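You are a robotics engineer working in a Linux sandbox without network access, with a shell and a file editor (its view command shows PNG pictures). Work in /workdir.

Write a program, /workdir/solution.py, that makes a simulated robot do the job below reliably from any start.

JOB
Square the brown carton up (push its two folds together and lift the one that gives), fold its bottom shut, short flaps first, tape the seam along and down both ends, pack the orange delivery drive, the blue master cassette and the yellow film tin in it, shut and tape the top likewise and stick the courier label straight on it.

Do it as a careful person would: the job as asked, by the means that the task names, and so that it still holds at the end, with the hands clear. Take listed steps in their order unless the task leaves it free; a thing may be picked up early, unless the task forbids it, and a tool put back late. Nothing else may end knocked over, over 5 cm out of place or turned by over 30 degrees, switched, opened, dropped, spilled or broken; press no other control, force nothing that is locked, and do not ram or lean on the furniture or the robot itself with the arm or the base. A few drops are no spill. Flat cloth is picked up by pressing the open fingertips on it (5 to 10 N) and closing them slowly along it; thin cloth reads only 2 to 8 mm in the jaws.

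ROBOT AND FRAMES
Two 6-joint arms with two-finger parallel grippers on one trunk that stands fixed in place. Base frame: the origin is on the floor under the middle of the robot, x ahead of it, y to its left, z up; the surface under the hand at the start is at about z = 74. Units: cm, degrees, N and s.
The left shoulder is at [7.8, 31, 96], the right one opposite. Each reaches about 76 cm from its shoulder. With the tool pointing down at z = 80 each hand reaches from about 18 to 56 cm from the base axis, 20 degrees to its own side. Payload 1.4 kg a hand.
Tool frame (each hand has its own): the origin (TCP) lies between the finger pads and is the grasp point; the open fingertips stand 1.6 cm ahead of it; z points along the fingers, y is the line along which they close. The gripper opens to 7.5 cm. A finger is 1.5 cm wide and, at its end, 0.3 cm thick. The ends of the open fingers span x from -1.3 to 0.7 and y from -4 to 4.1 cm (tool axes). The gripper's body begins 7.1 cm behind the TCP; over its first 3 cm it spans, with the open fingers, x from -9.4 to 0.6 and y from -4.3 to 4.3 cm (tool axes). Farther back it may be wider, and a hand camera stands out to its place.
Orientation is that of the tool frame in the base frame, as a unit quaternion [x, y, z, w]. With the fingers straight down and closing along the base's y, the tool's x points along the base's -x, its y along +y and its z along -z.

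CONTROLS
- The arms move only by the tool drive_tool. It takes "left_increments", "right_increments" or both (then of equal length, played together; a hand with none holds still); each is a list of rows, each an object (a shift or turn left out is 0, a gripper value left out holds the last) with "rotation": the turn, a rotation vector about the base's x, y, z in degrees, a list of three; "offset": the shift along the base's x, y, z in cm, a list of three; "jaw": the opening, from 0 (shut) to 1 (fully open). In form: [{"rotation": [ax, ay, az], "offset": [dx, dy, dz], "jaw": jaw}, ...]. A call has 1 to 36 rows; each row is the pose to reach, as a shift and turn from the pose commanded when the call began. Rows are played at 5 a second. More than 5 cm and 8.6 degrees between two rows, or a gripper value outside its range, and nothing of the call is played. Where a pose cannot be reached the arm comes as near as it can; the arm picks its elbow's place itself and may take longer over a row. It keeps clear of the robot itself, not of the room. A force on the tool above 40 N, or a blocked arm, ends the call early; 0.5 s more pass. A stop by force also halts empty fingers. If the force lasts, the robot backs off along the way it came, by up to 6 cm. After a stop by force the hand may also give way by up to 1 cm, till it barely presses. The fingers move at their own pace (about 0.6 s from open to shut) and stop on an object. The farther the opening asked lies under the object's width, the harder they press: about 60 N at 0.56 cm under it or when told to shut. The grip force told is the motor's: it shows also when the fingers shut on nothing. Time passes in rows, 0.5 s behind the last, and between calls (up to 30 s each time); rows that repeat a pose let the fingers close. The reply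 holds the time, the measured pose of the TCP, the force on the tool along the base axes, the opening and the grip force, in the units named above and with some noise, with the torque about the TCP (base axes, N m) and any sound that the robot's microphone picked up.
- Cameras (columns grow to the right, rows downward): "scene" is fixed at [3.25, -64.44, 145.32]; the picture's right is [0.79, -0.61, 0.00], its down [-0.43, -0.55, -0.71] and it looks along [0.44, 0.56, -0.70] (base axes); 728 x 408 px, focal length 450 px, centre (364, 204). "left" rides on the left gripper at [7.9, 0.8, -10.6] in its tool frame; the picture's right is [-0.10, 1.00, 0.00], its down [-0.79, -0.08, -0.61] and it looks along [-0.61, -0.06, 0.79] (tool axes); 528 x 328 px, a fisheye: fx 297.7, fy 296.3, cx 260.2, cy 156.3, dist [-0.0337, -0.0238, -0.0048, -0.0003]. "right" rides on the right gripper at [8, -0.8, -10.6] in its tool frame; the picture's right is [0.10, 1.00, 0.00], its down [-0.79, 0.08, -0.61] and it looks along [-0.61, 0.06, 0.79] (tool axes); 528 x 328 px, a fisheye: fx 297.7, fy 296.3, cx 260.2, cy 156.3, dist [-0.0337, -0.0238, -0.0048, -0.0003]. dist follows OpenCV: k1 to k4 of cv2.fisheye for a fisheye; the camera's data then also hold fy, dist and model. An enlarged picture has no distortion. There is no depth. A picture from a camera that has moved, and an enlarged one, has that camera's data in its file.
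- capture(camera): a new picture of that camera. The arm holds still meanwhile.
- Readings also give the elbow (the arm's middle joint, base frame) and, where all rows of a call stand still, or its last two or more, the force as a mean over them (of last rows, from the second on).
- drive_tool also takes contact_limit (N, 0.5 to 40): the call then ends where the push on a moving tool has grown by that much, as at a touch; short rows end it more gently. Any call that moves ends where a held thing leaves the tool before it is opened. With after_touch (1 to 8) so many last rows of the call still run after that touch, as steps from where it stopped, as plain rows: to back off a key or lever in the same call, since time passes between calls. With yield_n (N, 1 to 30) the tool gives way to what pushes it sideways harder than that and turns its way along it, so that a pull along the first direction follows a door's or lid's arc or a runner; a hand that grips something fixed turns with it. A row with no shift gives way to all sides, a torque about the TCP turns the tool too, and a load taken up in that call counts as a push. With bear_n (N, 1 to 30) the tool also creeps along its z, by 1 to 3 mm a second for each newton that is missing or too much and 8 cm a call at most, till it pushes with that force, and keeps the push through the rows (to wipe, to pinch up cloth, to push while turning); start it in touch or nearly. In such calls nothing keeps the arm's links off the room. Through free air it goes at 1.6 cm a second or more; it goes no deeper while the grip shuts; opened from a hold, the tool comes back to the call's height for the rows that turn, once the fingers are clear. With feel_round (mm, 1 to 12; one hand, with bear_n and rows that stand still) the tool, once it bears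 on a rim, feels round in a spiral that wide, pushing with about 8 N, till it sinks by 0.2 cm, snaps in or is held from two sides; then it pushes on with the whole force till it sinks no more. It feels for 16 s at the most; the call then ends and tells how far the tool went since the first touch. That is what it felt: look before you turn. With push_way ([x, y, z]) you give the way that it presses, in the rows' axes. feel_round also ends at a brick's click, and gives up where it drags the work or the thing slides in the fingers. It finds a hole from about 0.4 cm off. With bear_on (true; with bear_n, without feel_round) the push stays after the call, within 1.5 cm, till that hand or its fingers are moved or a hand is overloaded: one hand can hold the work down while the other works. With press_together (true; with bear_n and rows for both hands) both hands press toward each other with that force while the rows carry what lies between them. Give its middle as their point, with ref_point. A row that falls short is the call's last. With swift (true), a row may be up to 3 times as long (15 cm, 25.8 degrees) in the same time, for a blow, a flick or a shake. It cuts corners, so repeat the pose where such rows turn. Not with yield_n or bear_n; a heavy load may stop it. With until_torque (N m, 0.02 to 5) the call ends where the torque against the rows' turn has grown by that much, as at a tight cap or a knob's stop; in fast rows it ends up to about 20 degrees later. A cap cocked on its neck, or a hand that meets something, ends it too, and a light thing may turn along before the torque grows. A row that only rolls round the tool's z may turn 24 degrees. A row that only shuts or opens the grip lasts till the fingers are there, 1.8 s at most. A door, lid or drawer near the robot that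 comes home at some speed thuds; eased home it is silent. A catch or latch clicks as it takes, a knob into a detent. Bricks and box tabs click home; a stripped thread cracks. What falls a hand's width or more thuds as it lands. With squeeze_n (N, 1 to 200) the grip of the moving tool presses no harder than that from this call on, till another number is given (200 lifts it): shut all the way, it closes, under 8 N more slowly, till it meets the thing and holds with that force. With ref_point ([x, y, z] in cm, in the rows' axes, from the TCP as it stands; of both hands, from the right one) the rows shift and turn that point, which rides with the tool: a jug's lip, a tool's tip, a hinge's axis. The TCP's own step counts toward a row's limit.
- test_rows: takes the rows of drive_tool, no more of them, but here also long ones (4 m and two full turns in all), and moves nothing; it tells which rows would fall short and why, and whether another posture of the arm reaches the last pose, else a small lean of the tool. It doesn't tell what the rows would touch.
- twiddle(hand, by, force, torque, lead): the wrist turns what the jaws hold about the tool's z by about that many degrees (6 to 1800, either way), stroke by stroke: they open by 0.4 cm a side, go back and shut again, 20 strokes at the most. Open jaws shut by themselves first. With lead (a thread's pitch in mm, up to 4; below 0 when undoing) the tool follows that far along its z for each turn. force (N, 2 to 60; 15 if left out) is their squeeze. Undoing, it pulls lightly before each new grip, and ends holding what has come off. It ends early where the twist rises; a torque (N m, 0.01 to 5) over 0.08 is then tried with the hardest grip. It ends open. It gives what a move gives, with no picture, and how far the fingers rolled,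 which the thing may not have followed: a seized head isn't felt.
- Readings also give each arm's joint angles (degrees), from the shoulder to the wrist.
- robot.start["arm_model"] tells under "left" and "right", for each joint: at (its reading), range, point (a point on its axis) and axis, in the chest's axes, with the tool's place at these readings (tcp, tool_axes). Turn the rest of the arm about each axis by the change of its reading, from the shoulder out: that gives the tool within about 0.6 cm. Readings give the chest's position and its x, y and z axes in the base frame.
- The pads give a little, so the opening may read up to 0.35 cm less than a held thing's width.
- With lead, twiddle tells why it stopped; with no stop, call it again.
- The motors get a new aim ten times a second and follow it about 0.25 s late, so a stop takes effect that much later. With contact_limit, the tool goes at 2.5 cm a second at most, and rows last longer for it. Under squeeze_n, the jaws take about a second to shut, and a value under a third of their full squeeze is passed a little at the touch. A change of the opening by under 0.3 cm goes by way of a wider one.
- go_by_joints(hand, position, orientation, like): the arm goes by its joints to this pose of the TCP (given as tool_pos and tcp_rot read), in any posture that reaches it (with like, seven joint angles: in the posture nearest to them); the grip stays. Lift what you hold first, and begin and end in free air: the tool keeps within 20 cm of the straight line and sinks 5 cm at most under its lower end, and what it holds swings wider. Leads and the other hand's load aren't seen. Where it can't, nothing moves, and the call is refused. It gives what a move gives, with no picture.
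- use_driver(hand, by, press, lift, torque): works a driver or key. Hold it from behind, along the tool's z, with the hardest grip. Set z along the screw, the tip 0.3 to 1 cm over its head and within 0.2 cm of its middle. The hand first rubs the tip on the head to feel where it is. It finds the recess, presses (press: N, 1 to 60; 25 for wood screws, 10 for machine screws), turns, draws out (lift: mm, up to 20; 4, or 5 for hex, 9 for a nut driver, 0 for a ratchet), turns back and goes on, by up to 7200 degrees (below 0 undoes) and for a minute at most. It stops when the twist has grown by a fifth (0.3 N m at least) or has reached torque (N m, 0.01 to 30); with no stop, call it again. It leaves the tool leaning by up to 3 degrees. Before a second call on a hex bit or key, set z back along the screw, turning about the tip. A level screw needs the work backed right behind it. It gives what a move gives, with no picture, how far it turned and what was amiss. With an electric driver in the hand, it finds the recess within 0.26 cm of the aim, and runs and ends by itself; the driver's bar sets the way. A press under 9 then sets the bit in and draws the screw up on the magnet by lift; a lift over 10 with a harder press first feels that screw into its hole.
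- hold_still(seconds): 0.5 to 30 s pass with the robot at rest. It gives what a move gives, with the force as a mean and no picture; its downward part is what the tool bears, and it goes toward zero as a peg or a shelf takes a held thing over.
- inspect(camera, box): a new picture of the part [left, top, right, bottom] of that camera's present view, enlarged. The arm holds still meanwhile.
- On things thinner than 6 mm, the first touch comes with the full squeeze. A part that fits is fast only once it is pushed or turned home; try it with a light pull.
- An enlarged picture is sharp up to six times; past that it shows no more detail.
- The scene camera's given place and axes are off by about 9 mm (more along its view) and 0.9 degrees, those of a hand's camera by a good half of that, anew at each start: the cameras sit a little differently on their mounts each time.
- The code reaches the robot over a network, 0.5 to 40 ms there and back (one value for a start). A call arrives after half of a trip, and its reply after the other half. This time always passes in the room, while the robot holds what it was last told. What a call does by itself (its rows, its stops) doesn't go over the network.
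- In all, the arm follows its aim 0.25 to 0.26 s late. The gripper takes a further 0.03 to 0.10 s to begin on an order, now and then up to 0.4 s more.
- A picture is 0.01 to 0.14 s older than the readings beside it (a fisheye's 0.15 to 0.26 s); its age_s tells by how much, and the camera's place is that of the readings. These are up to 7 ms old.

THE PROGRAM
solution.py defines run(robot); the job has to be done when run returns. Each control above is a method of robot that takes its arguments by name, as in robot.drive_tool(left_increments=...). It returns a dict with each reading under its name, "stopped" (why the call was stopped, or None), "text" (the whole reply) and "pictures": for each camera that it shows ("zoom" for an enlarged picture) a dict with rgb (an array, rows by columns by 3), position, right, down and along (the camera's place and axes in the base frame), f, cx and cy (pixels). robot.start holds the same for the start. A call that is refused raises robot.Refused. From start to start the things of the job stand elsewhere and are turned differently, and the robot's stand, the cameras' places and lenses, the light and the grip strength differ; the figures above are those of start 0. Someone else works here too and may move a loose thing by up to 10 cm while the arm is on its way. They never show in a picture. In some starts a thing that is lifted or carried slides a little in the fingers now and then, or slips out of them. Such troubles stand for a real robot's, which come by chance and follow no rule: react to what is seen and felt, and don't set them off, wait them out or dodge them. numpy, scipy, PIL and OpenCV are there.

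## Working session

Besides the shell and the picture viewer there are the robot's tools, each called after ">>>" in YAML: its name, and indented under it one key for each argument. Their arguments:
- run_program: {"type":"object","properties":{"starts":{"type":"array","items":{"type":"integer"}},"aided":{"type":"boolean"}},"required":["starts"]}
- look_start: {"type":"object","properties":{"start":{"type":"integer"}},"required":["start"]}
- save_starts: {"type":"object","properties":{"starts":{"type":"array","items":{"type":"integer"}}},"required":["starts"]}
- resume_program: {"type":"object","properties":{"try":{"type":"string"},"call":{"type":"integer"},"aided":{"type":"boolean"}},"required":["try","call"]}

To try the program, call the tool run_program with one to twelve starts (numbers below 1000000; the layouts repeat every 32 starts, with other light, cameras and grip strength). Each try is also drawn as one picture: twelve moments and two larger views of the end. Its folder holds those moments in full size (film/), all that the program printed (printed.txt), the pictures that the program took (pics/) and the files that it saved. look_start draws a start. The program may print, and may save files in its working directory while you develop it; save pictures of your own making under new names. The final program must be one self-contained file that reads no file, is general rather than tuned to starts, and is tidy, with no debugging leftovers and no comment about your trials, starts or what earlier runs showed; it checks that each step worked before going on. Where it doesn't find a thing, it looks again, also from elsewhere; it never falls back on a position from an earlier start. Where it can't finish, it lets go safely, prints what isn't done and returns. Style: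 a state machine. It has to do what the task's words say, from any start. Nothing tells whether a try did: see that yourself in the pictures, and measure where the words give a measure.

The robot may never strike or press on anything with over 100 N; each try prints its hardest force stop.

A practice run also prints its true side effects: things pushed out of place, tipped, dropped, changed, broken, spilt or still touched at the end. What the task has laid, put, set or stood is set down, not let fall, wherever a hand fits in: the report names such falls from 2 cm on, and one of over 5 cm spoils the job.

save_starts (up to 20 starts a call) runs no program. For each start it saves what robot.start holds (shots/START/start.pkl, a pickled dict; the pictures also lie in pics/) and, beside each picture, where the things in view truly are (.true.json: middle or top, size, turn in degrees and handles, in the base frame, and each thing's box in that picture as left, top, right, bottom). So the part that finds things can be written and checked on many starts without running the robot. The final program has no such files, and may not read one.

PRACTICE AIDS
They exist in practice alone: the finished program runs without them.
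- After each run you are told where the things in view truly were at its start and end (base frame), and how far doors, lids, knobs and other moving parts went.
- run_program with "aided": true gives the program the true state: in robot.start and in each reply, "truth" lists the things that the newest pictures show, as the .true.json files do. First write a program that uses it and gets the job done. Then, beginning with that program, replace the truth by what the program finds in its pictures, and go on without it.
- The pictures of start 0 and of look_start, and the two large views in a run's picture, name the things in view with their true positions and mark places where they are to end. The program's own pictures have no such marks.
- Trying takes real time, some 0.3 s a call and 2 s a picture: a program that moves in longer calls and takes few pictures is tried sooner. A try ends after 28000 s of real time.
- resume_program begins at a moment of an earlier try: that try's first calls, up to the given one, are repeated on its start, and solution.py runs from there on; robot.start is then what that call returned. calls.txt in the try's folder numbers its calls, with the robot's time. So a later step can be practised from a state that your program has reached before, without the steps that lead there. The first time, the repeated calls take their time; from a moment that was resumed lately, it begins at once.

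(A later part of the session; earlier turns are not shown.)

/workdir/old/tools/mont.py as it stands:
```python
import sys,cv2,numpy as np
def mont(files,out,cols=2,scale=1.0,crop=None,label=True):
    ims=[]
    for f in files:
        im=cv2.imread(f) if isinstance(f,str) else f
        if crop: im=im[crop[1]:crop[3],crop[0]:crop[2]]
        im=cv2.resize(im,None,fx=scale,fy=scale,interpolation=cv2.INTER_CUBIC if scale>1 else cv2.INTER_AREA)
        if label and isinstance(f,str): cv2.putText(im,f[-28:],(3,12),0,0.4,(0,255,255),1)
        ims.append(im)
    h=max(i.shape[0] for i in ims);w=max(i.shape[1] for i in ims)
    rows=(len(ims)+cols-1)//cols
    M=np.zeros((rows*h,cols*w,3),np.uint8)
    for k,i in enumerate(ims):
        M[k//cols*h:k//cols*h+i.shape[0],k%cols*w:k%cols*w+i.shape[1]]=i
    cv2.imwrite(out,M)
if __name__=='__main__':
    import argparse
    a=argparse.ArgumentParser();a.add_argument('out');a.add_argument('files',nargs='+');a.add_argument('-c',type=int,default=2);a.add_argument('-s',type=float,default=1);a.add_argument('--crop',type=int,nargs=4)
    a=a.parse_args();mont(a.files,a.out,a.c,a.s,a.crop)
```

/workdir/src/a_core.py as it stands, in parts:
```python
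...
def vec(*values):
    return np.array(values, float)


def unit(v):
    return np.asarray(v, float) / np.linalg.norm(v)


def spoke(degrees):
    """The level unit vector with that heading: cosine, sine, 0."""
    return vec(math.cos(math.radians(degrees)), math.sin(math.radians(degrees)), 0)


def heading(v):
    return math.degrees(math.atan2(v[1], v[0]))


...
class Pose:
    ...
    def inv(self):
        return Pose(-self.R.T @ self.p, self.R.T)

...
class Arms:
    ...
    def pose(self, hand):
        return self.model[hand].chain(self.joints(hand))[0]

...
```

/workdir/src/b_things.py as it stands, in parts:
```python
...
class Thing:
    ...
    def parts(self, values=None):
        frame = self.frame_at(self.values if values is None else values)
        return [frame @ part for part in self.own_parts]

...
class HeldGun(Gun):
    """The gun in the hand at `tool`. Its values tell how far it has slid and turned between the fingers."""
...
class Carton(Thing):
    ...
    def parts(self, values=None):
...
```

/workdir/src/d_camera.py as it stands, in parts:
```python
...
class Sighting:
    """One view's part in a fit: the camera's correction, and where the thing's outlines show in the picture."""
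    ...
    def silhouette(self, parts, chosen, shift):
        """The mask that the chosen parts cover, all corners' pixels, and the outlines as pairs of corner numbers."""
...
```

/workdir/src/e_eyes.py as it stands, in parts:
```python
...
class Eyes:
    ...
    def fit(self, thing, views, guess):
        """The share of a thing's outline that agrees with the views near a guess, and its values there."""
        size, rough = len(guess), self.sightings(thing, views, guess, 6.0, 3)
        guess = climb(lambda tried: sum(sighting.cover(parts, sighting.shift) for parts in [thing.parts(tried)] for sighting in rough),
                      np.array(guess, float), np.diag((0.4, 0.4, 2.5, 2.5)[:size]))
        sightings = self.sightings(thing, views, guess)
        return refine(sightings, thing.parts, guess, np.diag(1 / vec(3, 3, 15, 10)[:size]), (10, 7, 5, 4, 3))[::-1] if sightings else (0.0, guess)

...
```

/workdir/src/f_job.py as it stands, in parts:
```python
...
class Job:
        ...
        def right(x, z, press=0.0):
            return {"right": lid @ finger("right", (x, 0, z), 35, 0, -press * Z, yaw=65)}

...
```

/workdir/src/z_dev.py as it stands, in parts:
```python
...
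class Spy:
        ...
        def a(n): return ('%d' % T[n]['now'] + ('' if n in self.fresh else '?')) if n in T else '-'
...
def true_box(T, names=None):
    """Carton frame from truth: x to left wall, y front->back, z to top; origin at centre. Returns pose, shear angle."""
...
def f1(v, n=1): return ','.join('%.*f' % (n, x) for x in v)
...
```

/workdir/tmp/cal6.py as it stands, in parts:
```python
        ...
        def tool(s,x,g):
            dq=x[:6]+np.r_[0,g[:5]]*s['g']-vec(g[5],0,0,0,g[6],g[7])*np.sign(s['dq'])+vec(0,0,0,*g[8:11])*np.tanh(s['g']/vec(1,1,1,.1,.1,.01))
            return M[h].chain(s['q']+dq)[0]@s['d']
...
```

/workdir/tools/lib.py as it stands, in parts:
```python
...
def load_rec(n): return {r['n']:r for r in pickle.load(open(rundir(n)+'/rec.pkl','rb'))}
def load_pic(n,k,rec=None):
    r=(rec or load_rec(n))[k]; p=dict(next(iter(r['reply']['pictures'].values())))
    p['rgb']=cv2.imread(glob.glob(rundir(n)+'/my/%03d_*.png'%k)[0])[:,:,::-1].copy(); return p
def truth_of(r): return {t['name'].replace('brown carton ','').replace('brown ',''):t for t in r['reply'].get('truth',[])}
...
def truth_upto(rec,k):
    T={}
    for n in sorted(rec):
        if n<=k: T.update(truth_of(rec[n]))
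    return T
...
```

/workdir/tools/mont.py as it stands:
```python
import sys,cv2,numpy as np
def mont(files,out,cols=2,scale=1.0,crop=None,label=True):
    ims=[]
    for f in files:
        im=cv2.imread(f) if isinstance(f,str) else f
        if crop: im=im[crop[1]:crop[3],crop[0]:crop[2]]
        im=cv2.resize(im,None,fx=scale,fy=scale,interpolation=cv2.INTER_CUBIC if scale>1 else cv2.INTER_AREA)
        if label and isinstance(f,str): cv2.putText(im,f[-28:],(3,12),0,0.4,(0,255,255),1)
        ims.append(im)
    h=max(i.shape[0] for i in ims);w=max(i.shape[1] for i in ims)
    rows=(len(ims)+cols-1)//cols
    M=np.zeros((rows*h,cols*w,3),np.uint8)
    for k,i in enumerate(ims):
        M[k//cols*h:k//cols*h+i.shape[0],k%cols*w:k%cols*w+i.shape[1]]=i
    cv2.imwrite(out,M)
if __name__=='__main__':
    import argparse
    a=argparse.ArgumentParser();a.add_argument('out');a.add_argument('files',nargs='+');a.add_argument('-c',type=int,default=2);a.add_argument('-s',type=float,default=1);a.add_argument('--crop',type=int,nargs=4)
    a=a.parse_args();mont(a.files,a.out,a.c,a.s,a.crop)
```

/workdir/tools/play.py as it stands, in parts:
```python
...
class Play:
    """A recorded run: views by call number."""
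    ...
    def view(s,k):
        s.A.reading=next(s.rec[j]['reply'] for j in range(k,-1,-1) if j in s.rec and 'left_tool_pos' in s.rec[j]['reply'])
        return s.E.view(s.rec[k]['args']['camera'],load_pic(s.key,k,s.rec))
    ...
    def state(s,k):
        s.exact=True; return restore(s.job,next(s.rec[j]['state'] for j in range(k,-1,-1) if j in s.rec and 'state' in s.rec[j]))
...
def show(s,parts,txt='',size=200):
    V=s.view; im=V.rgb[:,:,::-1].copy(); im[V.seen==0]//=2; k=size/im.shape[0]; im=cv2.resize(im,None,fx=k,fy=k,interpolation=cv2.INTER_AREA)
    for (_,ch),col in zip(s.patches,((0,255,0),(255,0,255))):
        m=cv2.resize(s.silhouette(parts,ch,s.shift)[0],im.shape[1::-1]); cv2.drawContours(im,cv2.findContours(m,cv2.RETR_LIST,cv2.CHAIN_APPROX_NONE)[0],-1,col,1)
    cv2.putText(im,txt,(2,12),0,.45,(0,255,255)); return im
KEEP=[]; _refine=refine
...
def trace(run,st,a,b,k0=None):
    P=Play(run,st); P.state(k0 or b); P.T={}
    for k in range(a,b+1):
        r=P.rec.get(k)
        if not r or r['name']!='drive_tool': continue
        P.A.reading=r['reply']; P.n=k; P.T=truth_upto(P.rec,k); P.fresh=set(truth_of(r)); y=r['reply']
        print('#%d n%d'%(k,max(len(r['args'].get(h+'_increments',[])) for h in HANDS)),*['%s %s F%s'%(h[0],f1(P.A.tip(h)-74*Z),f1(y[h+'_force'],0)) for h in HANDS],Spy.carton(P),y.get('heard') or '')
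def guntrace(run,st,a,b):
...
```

```bash
cd /workdir && python3 -c "
import sys; sys.path.insert(0,'tools')
from play import *
trace(60,5,108,116); print(); trace(58,5,113,118); print(); trace(60,2,118,126); print(); guntrace(60,2,231,250)
P=Play(60,11); P.state(200); V=[P.view(k) for k in (203,204,205)]; g=HeldGun(P.A.pose('right')); print(P.E.fit(g,V,g.values))
ims=[show(s,KEEP[-1][1],size=250) for s in KEEP[-1][0]]; print(len(ims))
def whole(v):
    im=v.rgb[:,:,::-1].copy(); im[v.seen==0]//=2; s=Sighting(v,g.patches)
    for ch in ([0],[2],[3]): cv2.drawContours(im,cv2.findContours(s.silhouette(g.parts(),ch,s.shift)[0],1,1)[0],-1,(0,255,0),1)
    return cv2.resize(im,(400,250))
cv2.imwrite('tmp/a.png',cv2.hconcat(ims[:1]+[whole(v) for v in V[1:]]))
" | sed 's/ handle.*g[0-9]* / /'
```

```text
#108 n8 l 41.6,10.1,-0.1 F1,4,4 r 42.6,-20.0,11.3 F-3,-8,2 box 42.9,-4.7,80.1 y1 r-20 p90 th2 
#109 n2 l 41.7,10.1,-0.1 F-1,7,6 r 42.6,-19.8,11.2 F0,-12,4 box 42.8,-4.7,80.1 y1 r-20 p90 th2 
#110 n1 l 41.6,10.1,-0.1 F-0,6,7 r 42.7,-19.7,11.3 F4,-13,5 box 42.9,-4.6,80.1 y1 r-19 p90 th2 
#111 n1 l 41.7,10.0,-0.0 F-2,8,8 r 42.6,-19.7,11.2 F-2,-17,6 box 42.9,-4.6,80.1 y1 r-20 p90 th2 
#112 n1 l 41.6,10.0,-0.0 F2,10,7 r 42.6,-19.6,11.2 F-2,-17,5 box 42.8,-4.6,80.1 y1 r-20 p90 th2 
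#113 n1 l 41.6,10.0,-0.0 F0,10,8 r 42.5,-19.5,11.2 F-1,-19,6 box 42.8,-4.6,80.1 y0 r-20 p91 th2 
#114 n1 l 41.6,10.0,-0.1 F-3,11,9 r 42.5,-19.5,11.2 F-3,-21,7 box 42.8,-4.6,80.1 y1 r-19 p90 th2 
#115 n1 l 41.6,10.0,-0.0 F0,14,8 r 42.5,-19.3,11.2 F-3,-24,8 box 42.8,-4.6,80.2 y0 r-20 p91 th2 
#116 n1 l 41.7,10.4,-0.0 F0,1,-0 r 42.6,-17.3,11.7 F-1,-2,1 box 42.9,-5.5,76.7 y1 r0 p90 th21 bot 0/0/1/0 

#113 n1 l 41.5,10.0,-0.0 F0,9,8 r 42.4,-19.5,11.1 F-3,-21,5 box 42.7,-4.6,80.1 y1 r-20 p91 th2 
#114 n1 l 41.5,10.0,0.0 F0,12,9 r 42.4,-19.4,11.2 F-3,-21,7 box 42.7,-4.6,80.1 y1 r-20 p90 th2 
#115 n1 l 41.5,10.0,0.0 F1,13,9 r 42.4,-19.3,11.2 F-2,-22,6 box 42.7,-4.5,80.1 y0 r-20 p90 th2 
#116 n1 l 41.6,10.2,0.0 F2,15,10 r 42.3,-19.0,11.1 F-2,-24,6 box 42.7,-4.3,80.1 y0 r-20 p90 th2 
#117 n1 l 41.6,10.2,0.0 F0,16,11 r 42.3,-13.3,11.8 F-1,-10,16 box 42.7,-1.2,80.5 y0 r1 p90 th69 bot 0/0/1/0 
#118 n15 l 41.6,9.9,0.0 F-1,0,4 r 42.6,-6.5,11.0 F1,-1,0 box 42.6,2.6,81.7 y1 r-4 p90 th106 bot 0/0/1/0 top 1/0/0/0 

#118 n2 l 40.6,2.0,-0.1 F-2,8,8 r 42.2,-28.9,11.2 F-4,-12,4 box 41.8,-13.4,80.1 y-1 r-20 p91 th2 
#119 n1 l 40.5,2.0,-0.1 F-0,8,7 r 42.2,-28.9,11.1 F-2,-14,5 box 41.8,-13.4,80.1 y-1 r-19 p91 th2 
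#120 n1 l 40.5,2.0,-0.1 F-2,8,8 r 42.1,-28.9,11.1 F-3,-16,4 box 41.8,-13.4,80.1 y-1 r-19 p91 th2 
#121 n1 l 40.5,2.0,-0.1 F-1,11,10 r 42.0,-28.7,11.0 F1,-17,7 box 41.7,-13.3,80.1 y-2 r-17 p91 th9 
#122 n1 l 40.5,1.9,-0.1 F-1,10,9 r 42.2,-24.5,11.0 F0,-10,12 box 41.8,-11.1,80.1 y-1 r0 p90 th61 
#123 n13 l 40.5,2.2,-0.1 F-1,3,4 r 42.6,-15.8,10.5 F-2,-3,2 box 42.0,-6.5,80.9 y-1 r1 p90 th104 
#124 n11 l 40.6,5.4,4.5 F2,-0,-1 r 42.5,-28.9,13.3 F3,1,-0 box 41.8,-12.3,79.2 y-1 r-0 p90 th47 
#125 n9 l 33.7,-4.3,18.4 F-3,2,-2 r 42.5,-28.9,13.3 F-0,0,-0 box 41.8,-12.3,79.2 y-1 r-0 p90 th47 
#126 n7 l 33.7,-4.3,18.4 F-0,1,-1 r 30.3,-24.6,22.7 F2,0,0 box 41.8,-12.3,79.2 y-1 r-0 p90 th47 

#231 read -8.3,0.2,1.0 true -8.6,0.5,1.1 rip
#232 read -8.4,0.3,1.1 true -8.6,0.5,1.1 
#233 read -9.0,0.5,2.0 true -9.3,1.0,1.9 
#234 read -12.8,1.2,1.4 true -13.1,1.5,1.4 
#235 read -12.9,1.2,-0.6 true -13.4,1.7,-0.7 
#236 read -12.9,1.2,-1.0 true -13.5,1.6,-1.1 
#237 read -11.0,0.1,-0.7 true -11.6,0.5,-0.8 
#238 read -11.0,0.4,-0.9 true -11.6,0.8,-0.9 rip
#239 read -13.0,1.3,-0.6 true -13.4,1.6,-0.8 
#240 read -13.0,1.0,-2.2 true -13.4,1.3,-2.3 
#241 read -11.2,0.4,-2.7 true -11.8,1.0,-2.8 
#242 read -11.1,0.3,-2.7 true -11.8,1.0,-2.8 
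#243 read -11.1,0.3,-2.8 true -11.8,0.7,-2.9 
#244 read -11.2,0.3,-3.7 true -11.7,0.9,-3.7 
#245 read -11.2,0.4,-4.7 true -11.8,0.9,-4.8 
#246 read -11.1,0.3,-5.7 true -11.7,0.8,-5.8 
#247 read -11.2,0.2,-6.3 true -11.9,0.6,-6.4 
#248 read -11.2,0.4,-6.0 true -12.0,0.8,-6.2 
#249 read -11.2,0.7,-5.4 true -11.9,1.0,-5.7 snap
#250 read -16.0,1.7,-3.4 true -16.3,1.9,-3.5 
(np.float32(0.6361133), array([ 0.52,  0.06, -8.32]))
2
```

View /workdir/tmp/a.png

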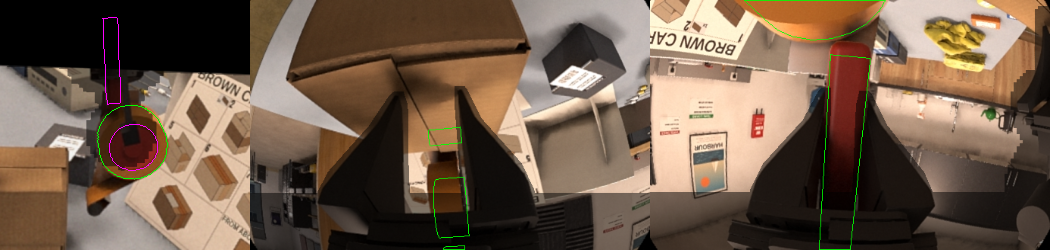

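```bash
cd /workdir && python3 -c "
import sys; sys.path.insert(0,'tools')
from play import *
P=Play(60,2); P.state(199); v=P.view(202); im=v.rgb[:,:,::-1].copy(); im[v.seen==0]//=2
print(P.shots[-16:]); L=lambda k: cv2.resize(load_pic(P.key,k,P.rec)['rgb'][:,:,::-1],(500,290))
ks=[k for k in P.shots if 255<k<270]
cv2.imwrite('tmp/a.png',cv2.vconcat([cv2.hconcat([cv2.resize(im,(500,290)),L(ks[0])]),cv2.hconcat([L(ks[3]),L(309)])]))
import pickle
for s in range(12): print(f1(pickle.load(open('shots/%d/start.pkl'%s,'rb'))['pictures']['scene']['position'],0),end=' | ')
"
```

```text
[203, 204, 262, 263, 265, 266, 275, 276, 278, 279, 290, 291, 293, 297, 300, 309]
3,-64,145 | -8,-92,164 | -1,37,167 | 14,-73,143 | 26,-66,147 | 27,-74,140 | 15,62,168 | 25,-68,139 | 10,47,161 | 14,-57,146 | 19,57,164 | 11,-74,136 | 
```

View /workdir/tmp/a.png

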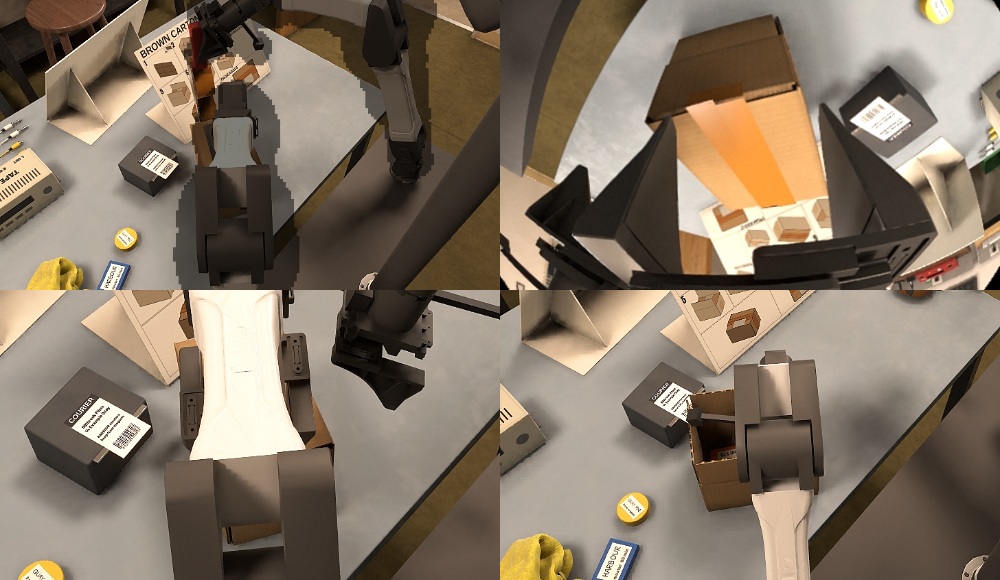

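```bash
cd /workdir && python3 -c "
import cv2
R=lambda s,k:cv2.imread('runs/060_start%d/my/%d_left.png'%(s,k))
c=cv2.resize(R(2,262)[20:184,150:280],(260,328),interpolation=cv2.INTER_CUBIC)
cv2.imwrite('tmp/a.png',cv2.hconcat([R(11,204)[:,20:420],R(2,203)[:,20:420],cv2.convertScaleAbs(c,alpha=1.8)]))"
```

```text
(no output)
```

View /workdir/tmp/a.png

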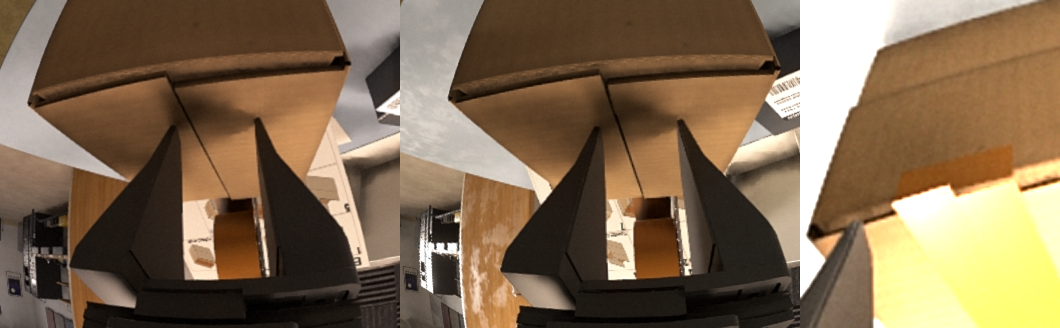

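```bash
cd /workdir && cat > tmp/t2.py <<'E'
import sys; sys.path.insert(0,'tools')
from play import *
def tr(run,st,a,b):
    rec=load_rec((run,st))
    for k in range(a,b+1):
        r=rec.get(k)
        if not r or r['name']!='drive_tool' or 'red tape gun' not in truth_of(r): continue
        y=r['reply']; T=truth_upto(rec,k); g=T['red tape gun']; c=np.array(g['centre']); tool=Rotation.from_quat(y['right_tcp_rot']).as_matrix()
        B,th=true_box(T); d=unit(c-g['handles'][0]); gy=tool[:,1]*np.sign(tool[:,1]@d)
        R=Rotation.align_vectors([d,gy],[unit(vec(9.35,1.75,0)),Y],[99,1])[0].as_matrix(); p=B.inv()@(c+R@vec(14.1,-5,0))
        n=vec(*spoke(th)[1::-1],0)*np.sign(p[0]); dist=(p-10*np.sign(p[0])*X)@n-.35; n=R.T@B.R@-n; z=-p[2]-4.98
        if dist<1.7 and z<0: print(run,'#%d d%.2f y%.1f z%.1f dir%.0f yaw%.1f'%(k,dist,p[1],z,heading(n),math.degrees(math.asin(n[2]))),y.get('heard') or '')
for a in eval(sys.argv[1]): tr(*a)
E
ls -d runs/028* runs/033* runs/040*; python3 tmp/t2.py "[(40,0,100,200),(60,2,205,213),(60,2,237,247),(58,11,199,203)]" | paste - - | column -t -s $'\t'; python3 - <<'E'
import cv2,glob
f=sorted(glob.glob('/workdir/runs/060_start2/my/*right.png')); f=[x for x in f if 178<int(x.split('/')[-1][:3])<200]
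cv2.imwrite('/workdir/tmp/a.png',cv2.hconcat([cv2.imread(x)[:260] for x in (f[0],f[2])]))
E
```

```text
runs/028_start7
runs/033_start7
runs/040_start7bash: column: command not found
Traceback (most recent call last):
  File "/workdir/tmp/t2.py", line 13, in <module>
    for a in eval(sys.argv[1]): tr(*a)
                                ~~^^^^
  File "/workdir/tmp/t2.py", line 4, in tr
    rec=load_rec((run,st))
  File "<string>", line 10, in load_rec
  File "<string>", line 9, in rundir
IndexError: list index out of range
```

View /workdir/tmp/a.png

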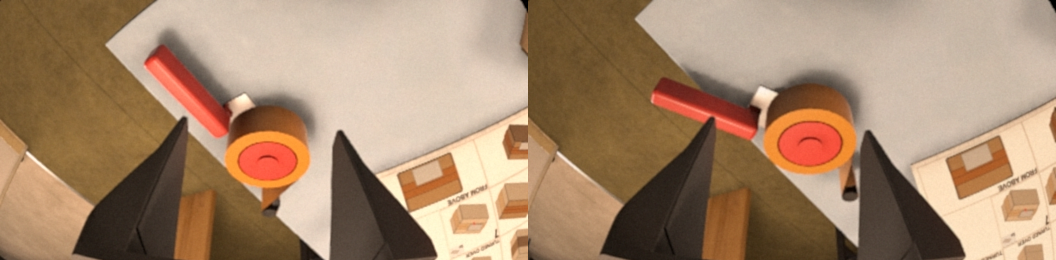

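```bash
cd /workdir && python3 tmp/t2.py "[(28,7,100,112),(40,7,120,200),(60,2,205,213),(60,2,237,247),(58,11,199,203)]" | paste - -; python3 - <<'E'
import cv2,glob
f=sorted(glob.glob('/workdir/runs/03[123]_start7/my/*scene.png')); print([x[14:17]+x[-13:-10] for x in f])
E
```

```text
28 #105 d1.39 y-0.3 z-4.7 dir-94 yaw-2.4 	28 #106 d1.20 y-0.2 z-4.5 dir-93 yaw-2.2 
28 #107 d1.25 y-0.2 z-4.5 dir-93 yaw-2.2 	28 #108 d1.21 y-0.2 z-4.6 dir-93 yaw-2.1 rip
28 #109 d1.29 y-0.1 z-3.4 dir-94 yaw-1.9 	28 #110 d1.25 y-0.1 z-3.1 dir-93 yaw-2.0 
28 #111 d1.35 y-0.2 z-1.8 dir-93 yaw-1.9 	40 #137 d1.47 y-1.6 z-1.3 dir22 yaw4.5 rip
40 #142 d1.60 y-0.1 z-3.0 dir32 yaw4.2 	40 #143 d1.60 y-0.0 z-3.0 dir32 yaw4.3 
40 #144 d1.64 y-0.0 z-3.0 dir32 yaw4.0 	40 #146 d1.53 y-0.1 z-3.5 dir31 yaw4.3 
40 #147 d1.64 y-0.1 z-3.8 dir31 yaw4.0 rip	40 #148 d1.60 y0.0 z-4.6 dir31 yaw3.9 rip
40 #149 d1.58 y0.0 z-5.8 dir31 yaw4.3 	40 #151 d1.62 y0.6 z-6.6 dir40 yaw3.1 
40 #152 d1.63 y1.1 z-6.5 dir46 yaw2.8 	60 #207 d1.28 y0.5 z-4.9 dir-94 yaw-3.0 
60 #208 d1.41 y0.3 z-4.8 dir-94 yaw-3.0 rip	60 #209 d1.38 y0.4 z-2.4 dir-94 yaw-3.1 
60 #210 d1.25 y0.3 z-2.4 dir-94 yaw-3.1 	60 #211 d1.17 y0.1 z-1.5 dir-93 yaw-2.9 rip
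60 #212 d1.41 y0.3 z-0.4 dir-94 yaw-2.8 	60 #237 d1.27 y0.4 z-0.8 dir31 yaw3.2 
60 #238 d1.29 y0.7 z-0.9 dir32 yaw3.6 rip	60 #241 d1.47 y0.9 z-2.8 dir33 yaw4.4 
60 #242 d1.48 y0.9 z-2.8 dir33 yaw4.3 	60 #243 d1.44 y0.6 z-3.0 dir33 yaw3.6 
60 #244 d1.43 y0.8 z-3.7 dir33 yaw4.3 	60 #245 d1.47 y0.7 z-4.8 dir33 yaw4.0 
60 #246 d1.42 y0.7 z-5.8 dir33 yaw3.9 	60 #247 d1.53 y0.5 z-6.4 dir41 yaw3.9 
58 #199 d1.43 y-0.7 z-5.4 dir-94 yaw-3.8 	58 #200 d1.35 y-0.7 z-5.0 dir-94 yaw-3.9 
58 #201 d1.26 y-0.7 z-3.4 dir-94 yaw-3.5 	58 #202 d1.39 y-0.7 z-1.5 dir-95 yaw-3.4 
58 #203 d1.29 y-0.6 z-0.9 dir-94 yaw-3.4 	
['031134', '031138', '031145', '031151', '031153', '032158', '032164', '032167', '033148', '033162']
```

```bash
cd /workdir && sed -n 1,40p runs/040_start7/log.txt | grep -E "#1(3[6-9]|4[0-9])" | cut -c1-150; grep -E "#10[6-9]|#11[01]" runs/028_start7/log.txt | cut -c1-130;  python3 -c "
import sys; sys.path.insert(0,'tools')
from play import *
for key,ks in (((40,7),range(142,150)),((60,2),[207,208,209,210,211,237,238,241,242,243,244,245])):
    r=load_rec(key); print([(k,f1(r[k]['reply']['right_force'],0),f1(r[k]['reply']['right_wrist_torque'])) for k in ks])
"
```

```text
#138 off[0.8,-0.5,0.3] at 13.7,-1.1,-0.9 true u12.4 z-1.5 a59 t86 a57 F-0.6,0.4,0.0 w2.19 box 44.2,-8.2,85.4 y-110 th88 bot 89/89/89/90
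#139 dn[-1.8,1.5,-1.7] at 14.0,-0.9,-1.8 true u12.6 z-2.3 a58 t86 a56 F0.9,-1.0,0.7 w2.19 box 44.2,-8.2,85.4 y-110 th88 bot 89/89/89/90
#140 dn[-1.7,1.5,-1.3] at 13.9,-1.2,-2.4 true u12.6 z-2.9 a58 t86 a56 F1.6,-1.5,1.3 w2.19 box 44.2,-8.2,85.4 y-110 th88 bot 89/89/89/90
#141 f1.0[-1.5,1.2,-1.5] at 13.3,-0.3,-2.2 true u12.1 z-2.7 a58 t86 a55 F1.0,-0.8,1.5 w2.19 box 44.2,-8.2,85.4 y-110 th88 bot 89/89/89/90
#142 f2.0[-2.6,1.2,-1.5] at 13.2,-0.6,-2.4 true u12.0 z-3.0 a58 t86 a55 F1.9,-0.7,1.2 w2.19 box 44.2,-8.2,85.4 y-110 th88 bot 89/89/89/90
#143 f3.0[-4.5,2.1,-2.0] at 13.2,-0.8,-2.5 true u12.0 z-3.0 a58 t86 a55 F3.4,-1.4,1.2 w2.19 box 44.2,-8.2,85.4 y-110 th88 bot 89/89/89/90
#144 f4.5[-5.8,3.0,-2.4] at 13.1,-0.8,-2.4 true u12.0 z-3.0 a58 t86 a55 F5.1,-2.5,2.0 w2.19 box 44.2,-8.2,85.4 y-110 th88 bot 89/89/89/90
#146 z-3.0[-2.3,0.9,-1.3] at 13.2,-0.7,-3.0 true u11.9 z-3.5 a59 t86 a56 F1.1,-0.1,0.1 w2.19 box 44.2,-8.2,85.4 y-110 th88 bot 89/89/89/90
  #147 heard: rip
#147 z-3.8[-3.8,0.6,-1.7] at 13.2,-0.8,-3.5 true u12.0 z-3.8 a59 t86 a56 F2.8,0.1,1.0 w2.19 box 44.2,-8.2,85.4 y-110 th88 bot 89/89/89/90
  #148 heard: rip
#148 z-4.6[-5.1,1.4,-2.8] at 13.2,-0.9,-4.3 true u12.0 z-4.6 a59 t86 a56 F3.8,-0.5,1.8 w2.19 box 44.2,-8.2,85.4 y-110 th88 bot 89/89/89/90
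#149 z-5.4[-4.0,1.2,-2.6] at 13.3,-0.9,-5.3 true u11.9 z-5.8 a59 t86 a56 F2.2,-0.1,1.0 w2.19 box 44.2,-8.2,85.4 y-110 th88 bot 89/89/89/90
#106 f1.5[1.7,-0.4,0.3] at -12.2,0.1,-4.3 true -11.6,0.2,-4.6 a6 F-1.8,0.3,-0.2 w2.19 box 44.2,-8.2,85.4 y-110 th88 bot 90/90/87/9
#107 f2.5[2.6,-0.4,0.0] at -12.0,0.1,-4.3 true -11.6,0.1,-4.6 a5 F-2.6,0.3,0.1 w2.19 box 44.2,-8.2,85.4 y-110 th88 bot 90/90/87/90
  #108 heard: rip
#108 f3.5[3.6,-0.3,-0.1] at -11.9,0.0,-4.4 true -11.6,0.2,-4.7 a5 F-3.6,0.2,0.3 w2.19 box 44.2,-8.2,85.4 y-110 th88 bot 90/90/87/9
#109 z-3.5[3.3,0.3,-1.2] at -11.8,-0.1,-3.1 true -11.7,0.1,-3.4 a5 F-3.7,-0.0,1.5 w2.19 box 44.2,-8.2,85.4 y-110 th88 bot 90/90/87
#110 z-2.5[3.6,0.0,-0.4] at -11.8,-0.1,-2.9 true -11.6,0.1,-3.1 a5 F-3.9,0.4,0.6 w2.19 box 44.2,-8.2,85.4 y-110 th88 bot 90/90/87/
#111 z-1.5[3.5,0.0,-0.5] at -11.9,0.0,-1.4 true -11.7,0.2,-1.9 a5 F-3.6,-0.1,0.8 w2.19 box 44.2,-8.2,85.4 y-110 th88 bot 90/90/87/Traceback (most recent call last):
  File "<string>", line 5, in <module>
    r=load_rec(key); print([(k,f1(r[k]['reply']['right_force'],0),f1(r[k]['reply']['right_wrist_torque'])) for k in ks])
                                  ~~~~~~~~~~~~~^^^^^^^^^^^^^^^
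KeyError: 'right_force'
```

```bash
cd /workdir && python3 tools/mont.py tmp/a.png runs/031_start7/my/153_scene.png runs/033_start7/my/148_scene.png -c 2 -s 0.75
```

```text
(no output)
```

View /workdir/tmp/a.png

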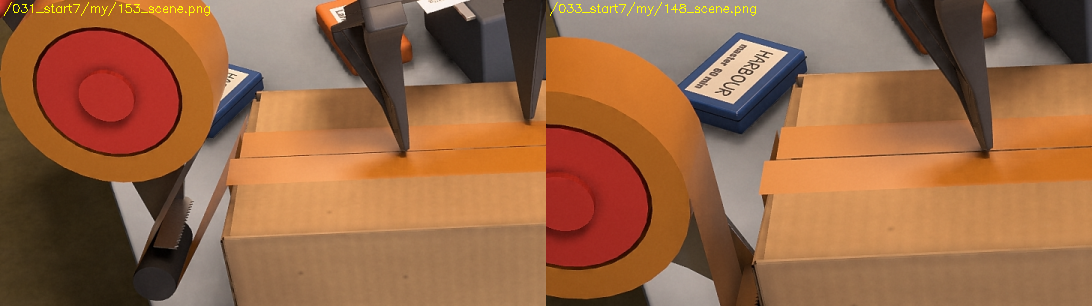

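```bash
cd /workdir && python3 -c "
import cv2
R=lambda k,h:cv2.convertScaleAbs(cv2.imread('runs/060_start2/my/%d_%s.png'%(k,h)),alpha=1.5)[:230,90:440]
cv2.imwrite('tmp/a.png',cv2.hconcat([R(275,'left'),R(276,'right'),R(291,'right')]))"; grep -E "#11[2-9]|#12[0-3]" runs/029_start7/log.txt | sed 's/w2.*//' | cut -c1-90
```

```text
#112 z0[3.3,0.3,-1.1] at -11.8,0.2,0.3 true -11.7,0.2,-0.0 a5 F-3.5,-0.2,1.3 
  #113 heard: rip
#113 ease[1.0,0.1,-1.4] at -11.8,0.5,1.1 true -11.3,0.6,0.6 a5 F-0.9,-0.3,1.4 
#114 over[0.4,0.1,-0.3] at -9.9,0.2,1.2 true -9.9,0.9,2.0 a5 F-0.2,-0.2,0.2 
#115 over[0.4,-0.2,-0.2] at -9.5,0.5,1.9 true -8.9,0.5,1.5 a5 F-0.2,0.2,0.2 
#116 over[0.4,-0.5,0.4] at -8.8,0.5,2.1 true -8.1,0.7,1.7 a4 F-0.1,0.5,-0.3 
  #118 heard: rip
#118 down[0.1,0.1,-3.8] at -8.3,0.2,1.8 true -7.9,0.5,1.5 a7 F0.1,-0.1,3.8 
#119 down[0.1,-0.1,-7.0] at -8.2,0.1,1.4 true -7.7,0.4,1.3 a7 F-0.2,0.3,7.0 
#120 u-7[0.3,-0.2,-7.1] at -7.5,0.2,1.6 true -7.0,0.5,1.2 a11 F-0.2,0.2,7.1 
  #121 heard: rip
#121 u-5[0.5,-0.1,-6.9] at -5.4,-0.1,1.6 true -4.9,0.1,1.2 a10 F-0.4,0.2,6.9 
#123 left off at -5.3,-0.1,1.6 true -5.1,0.1,1.2 a10 F-0.4,0.2,6.9 
```

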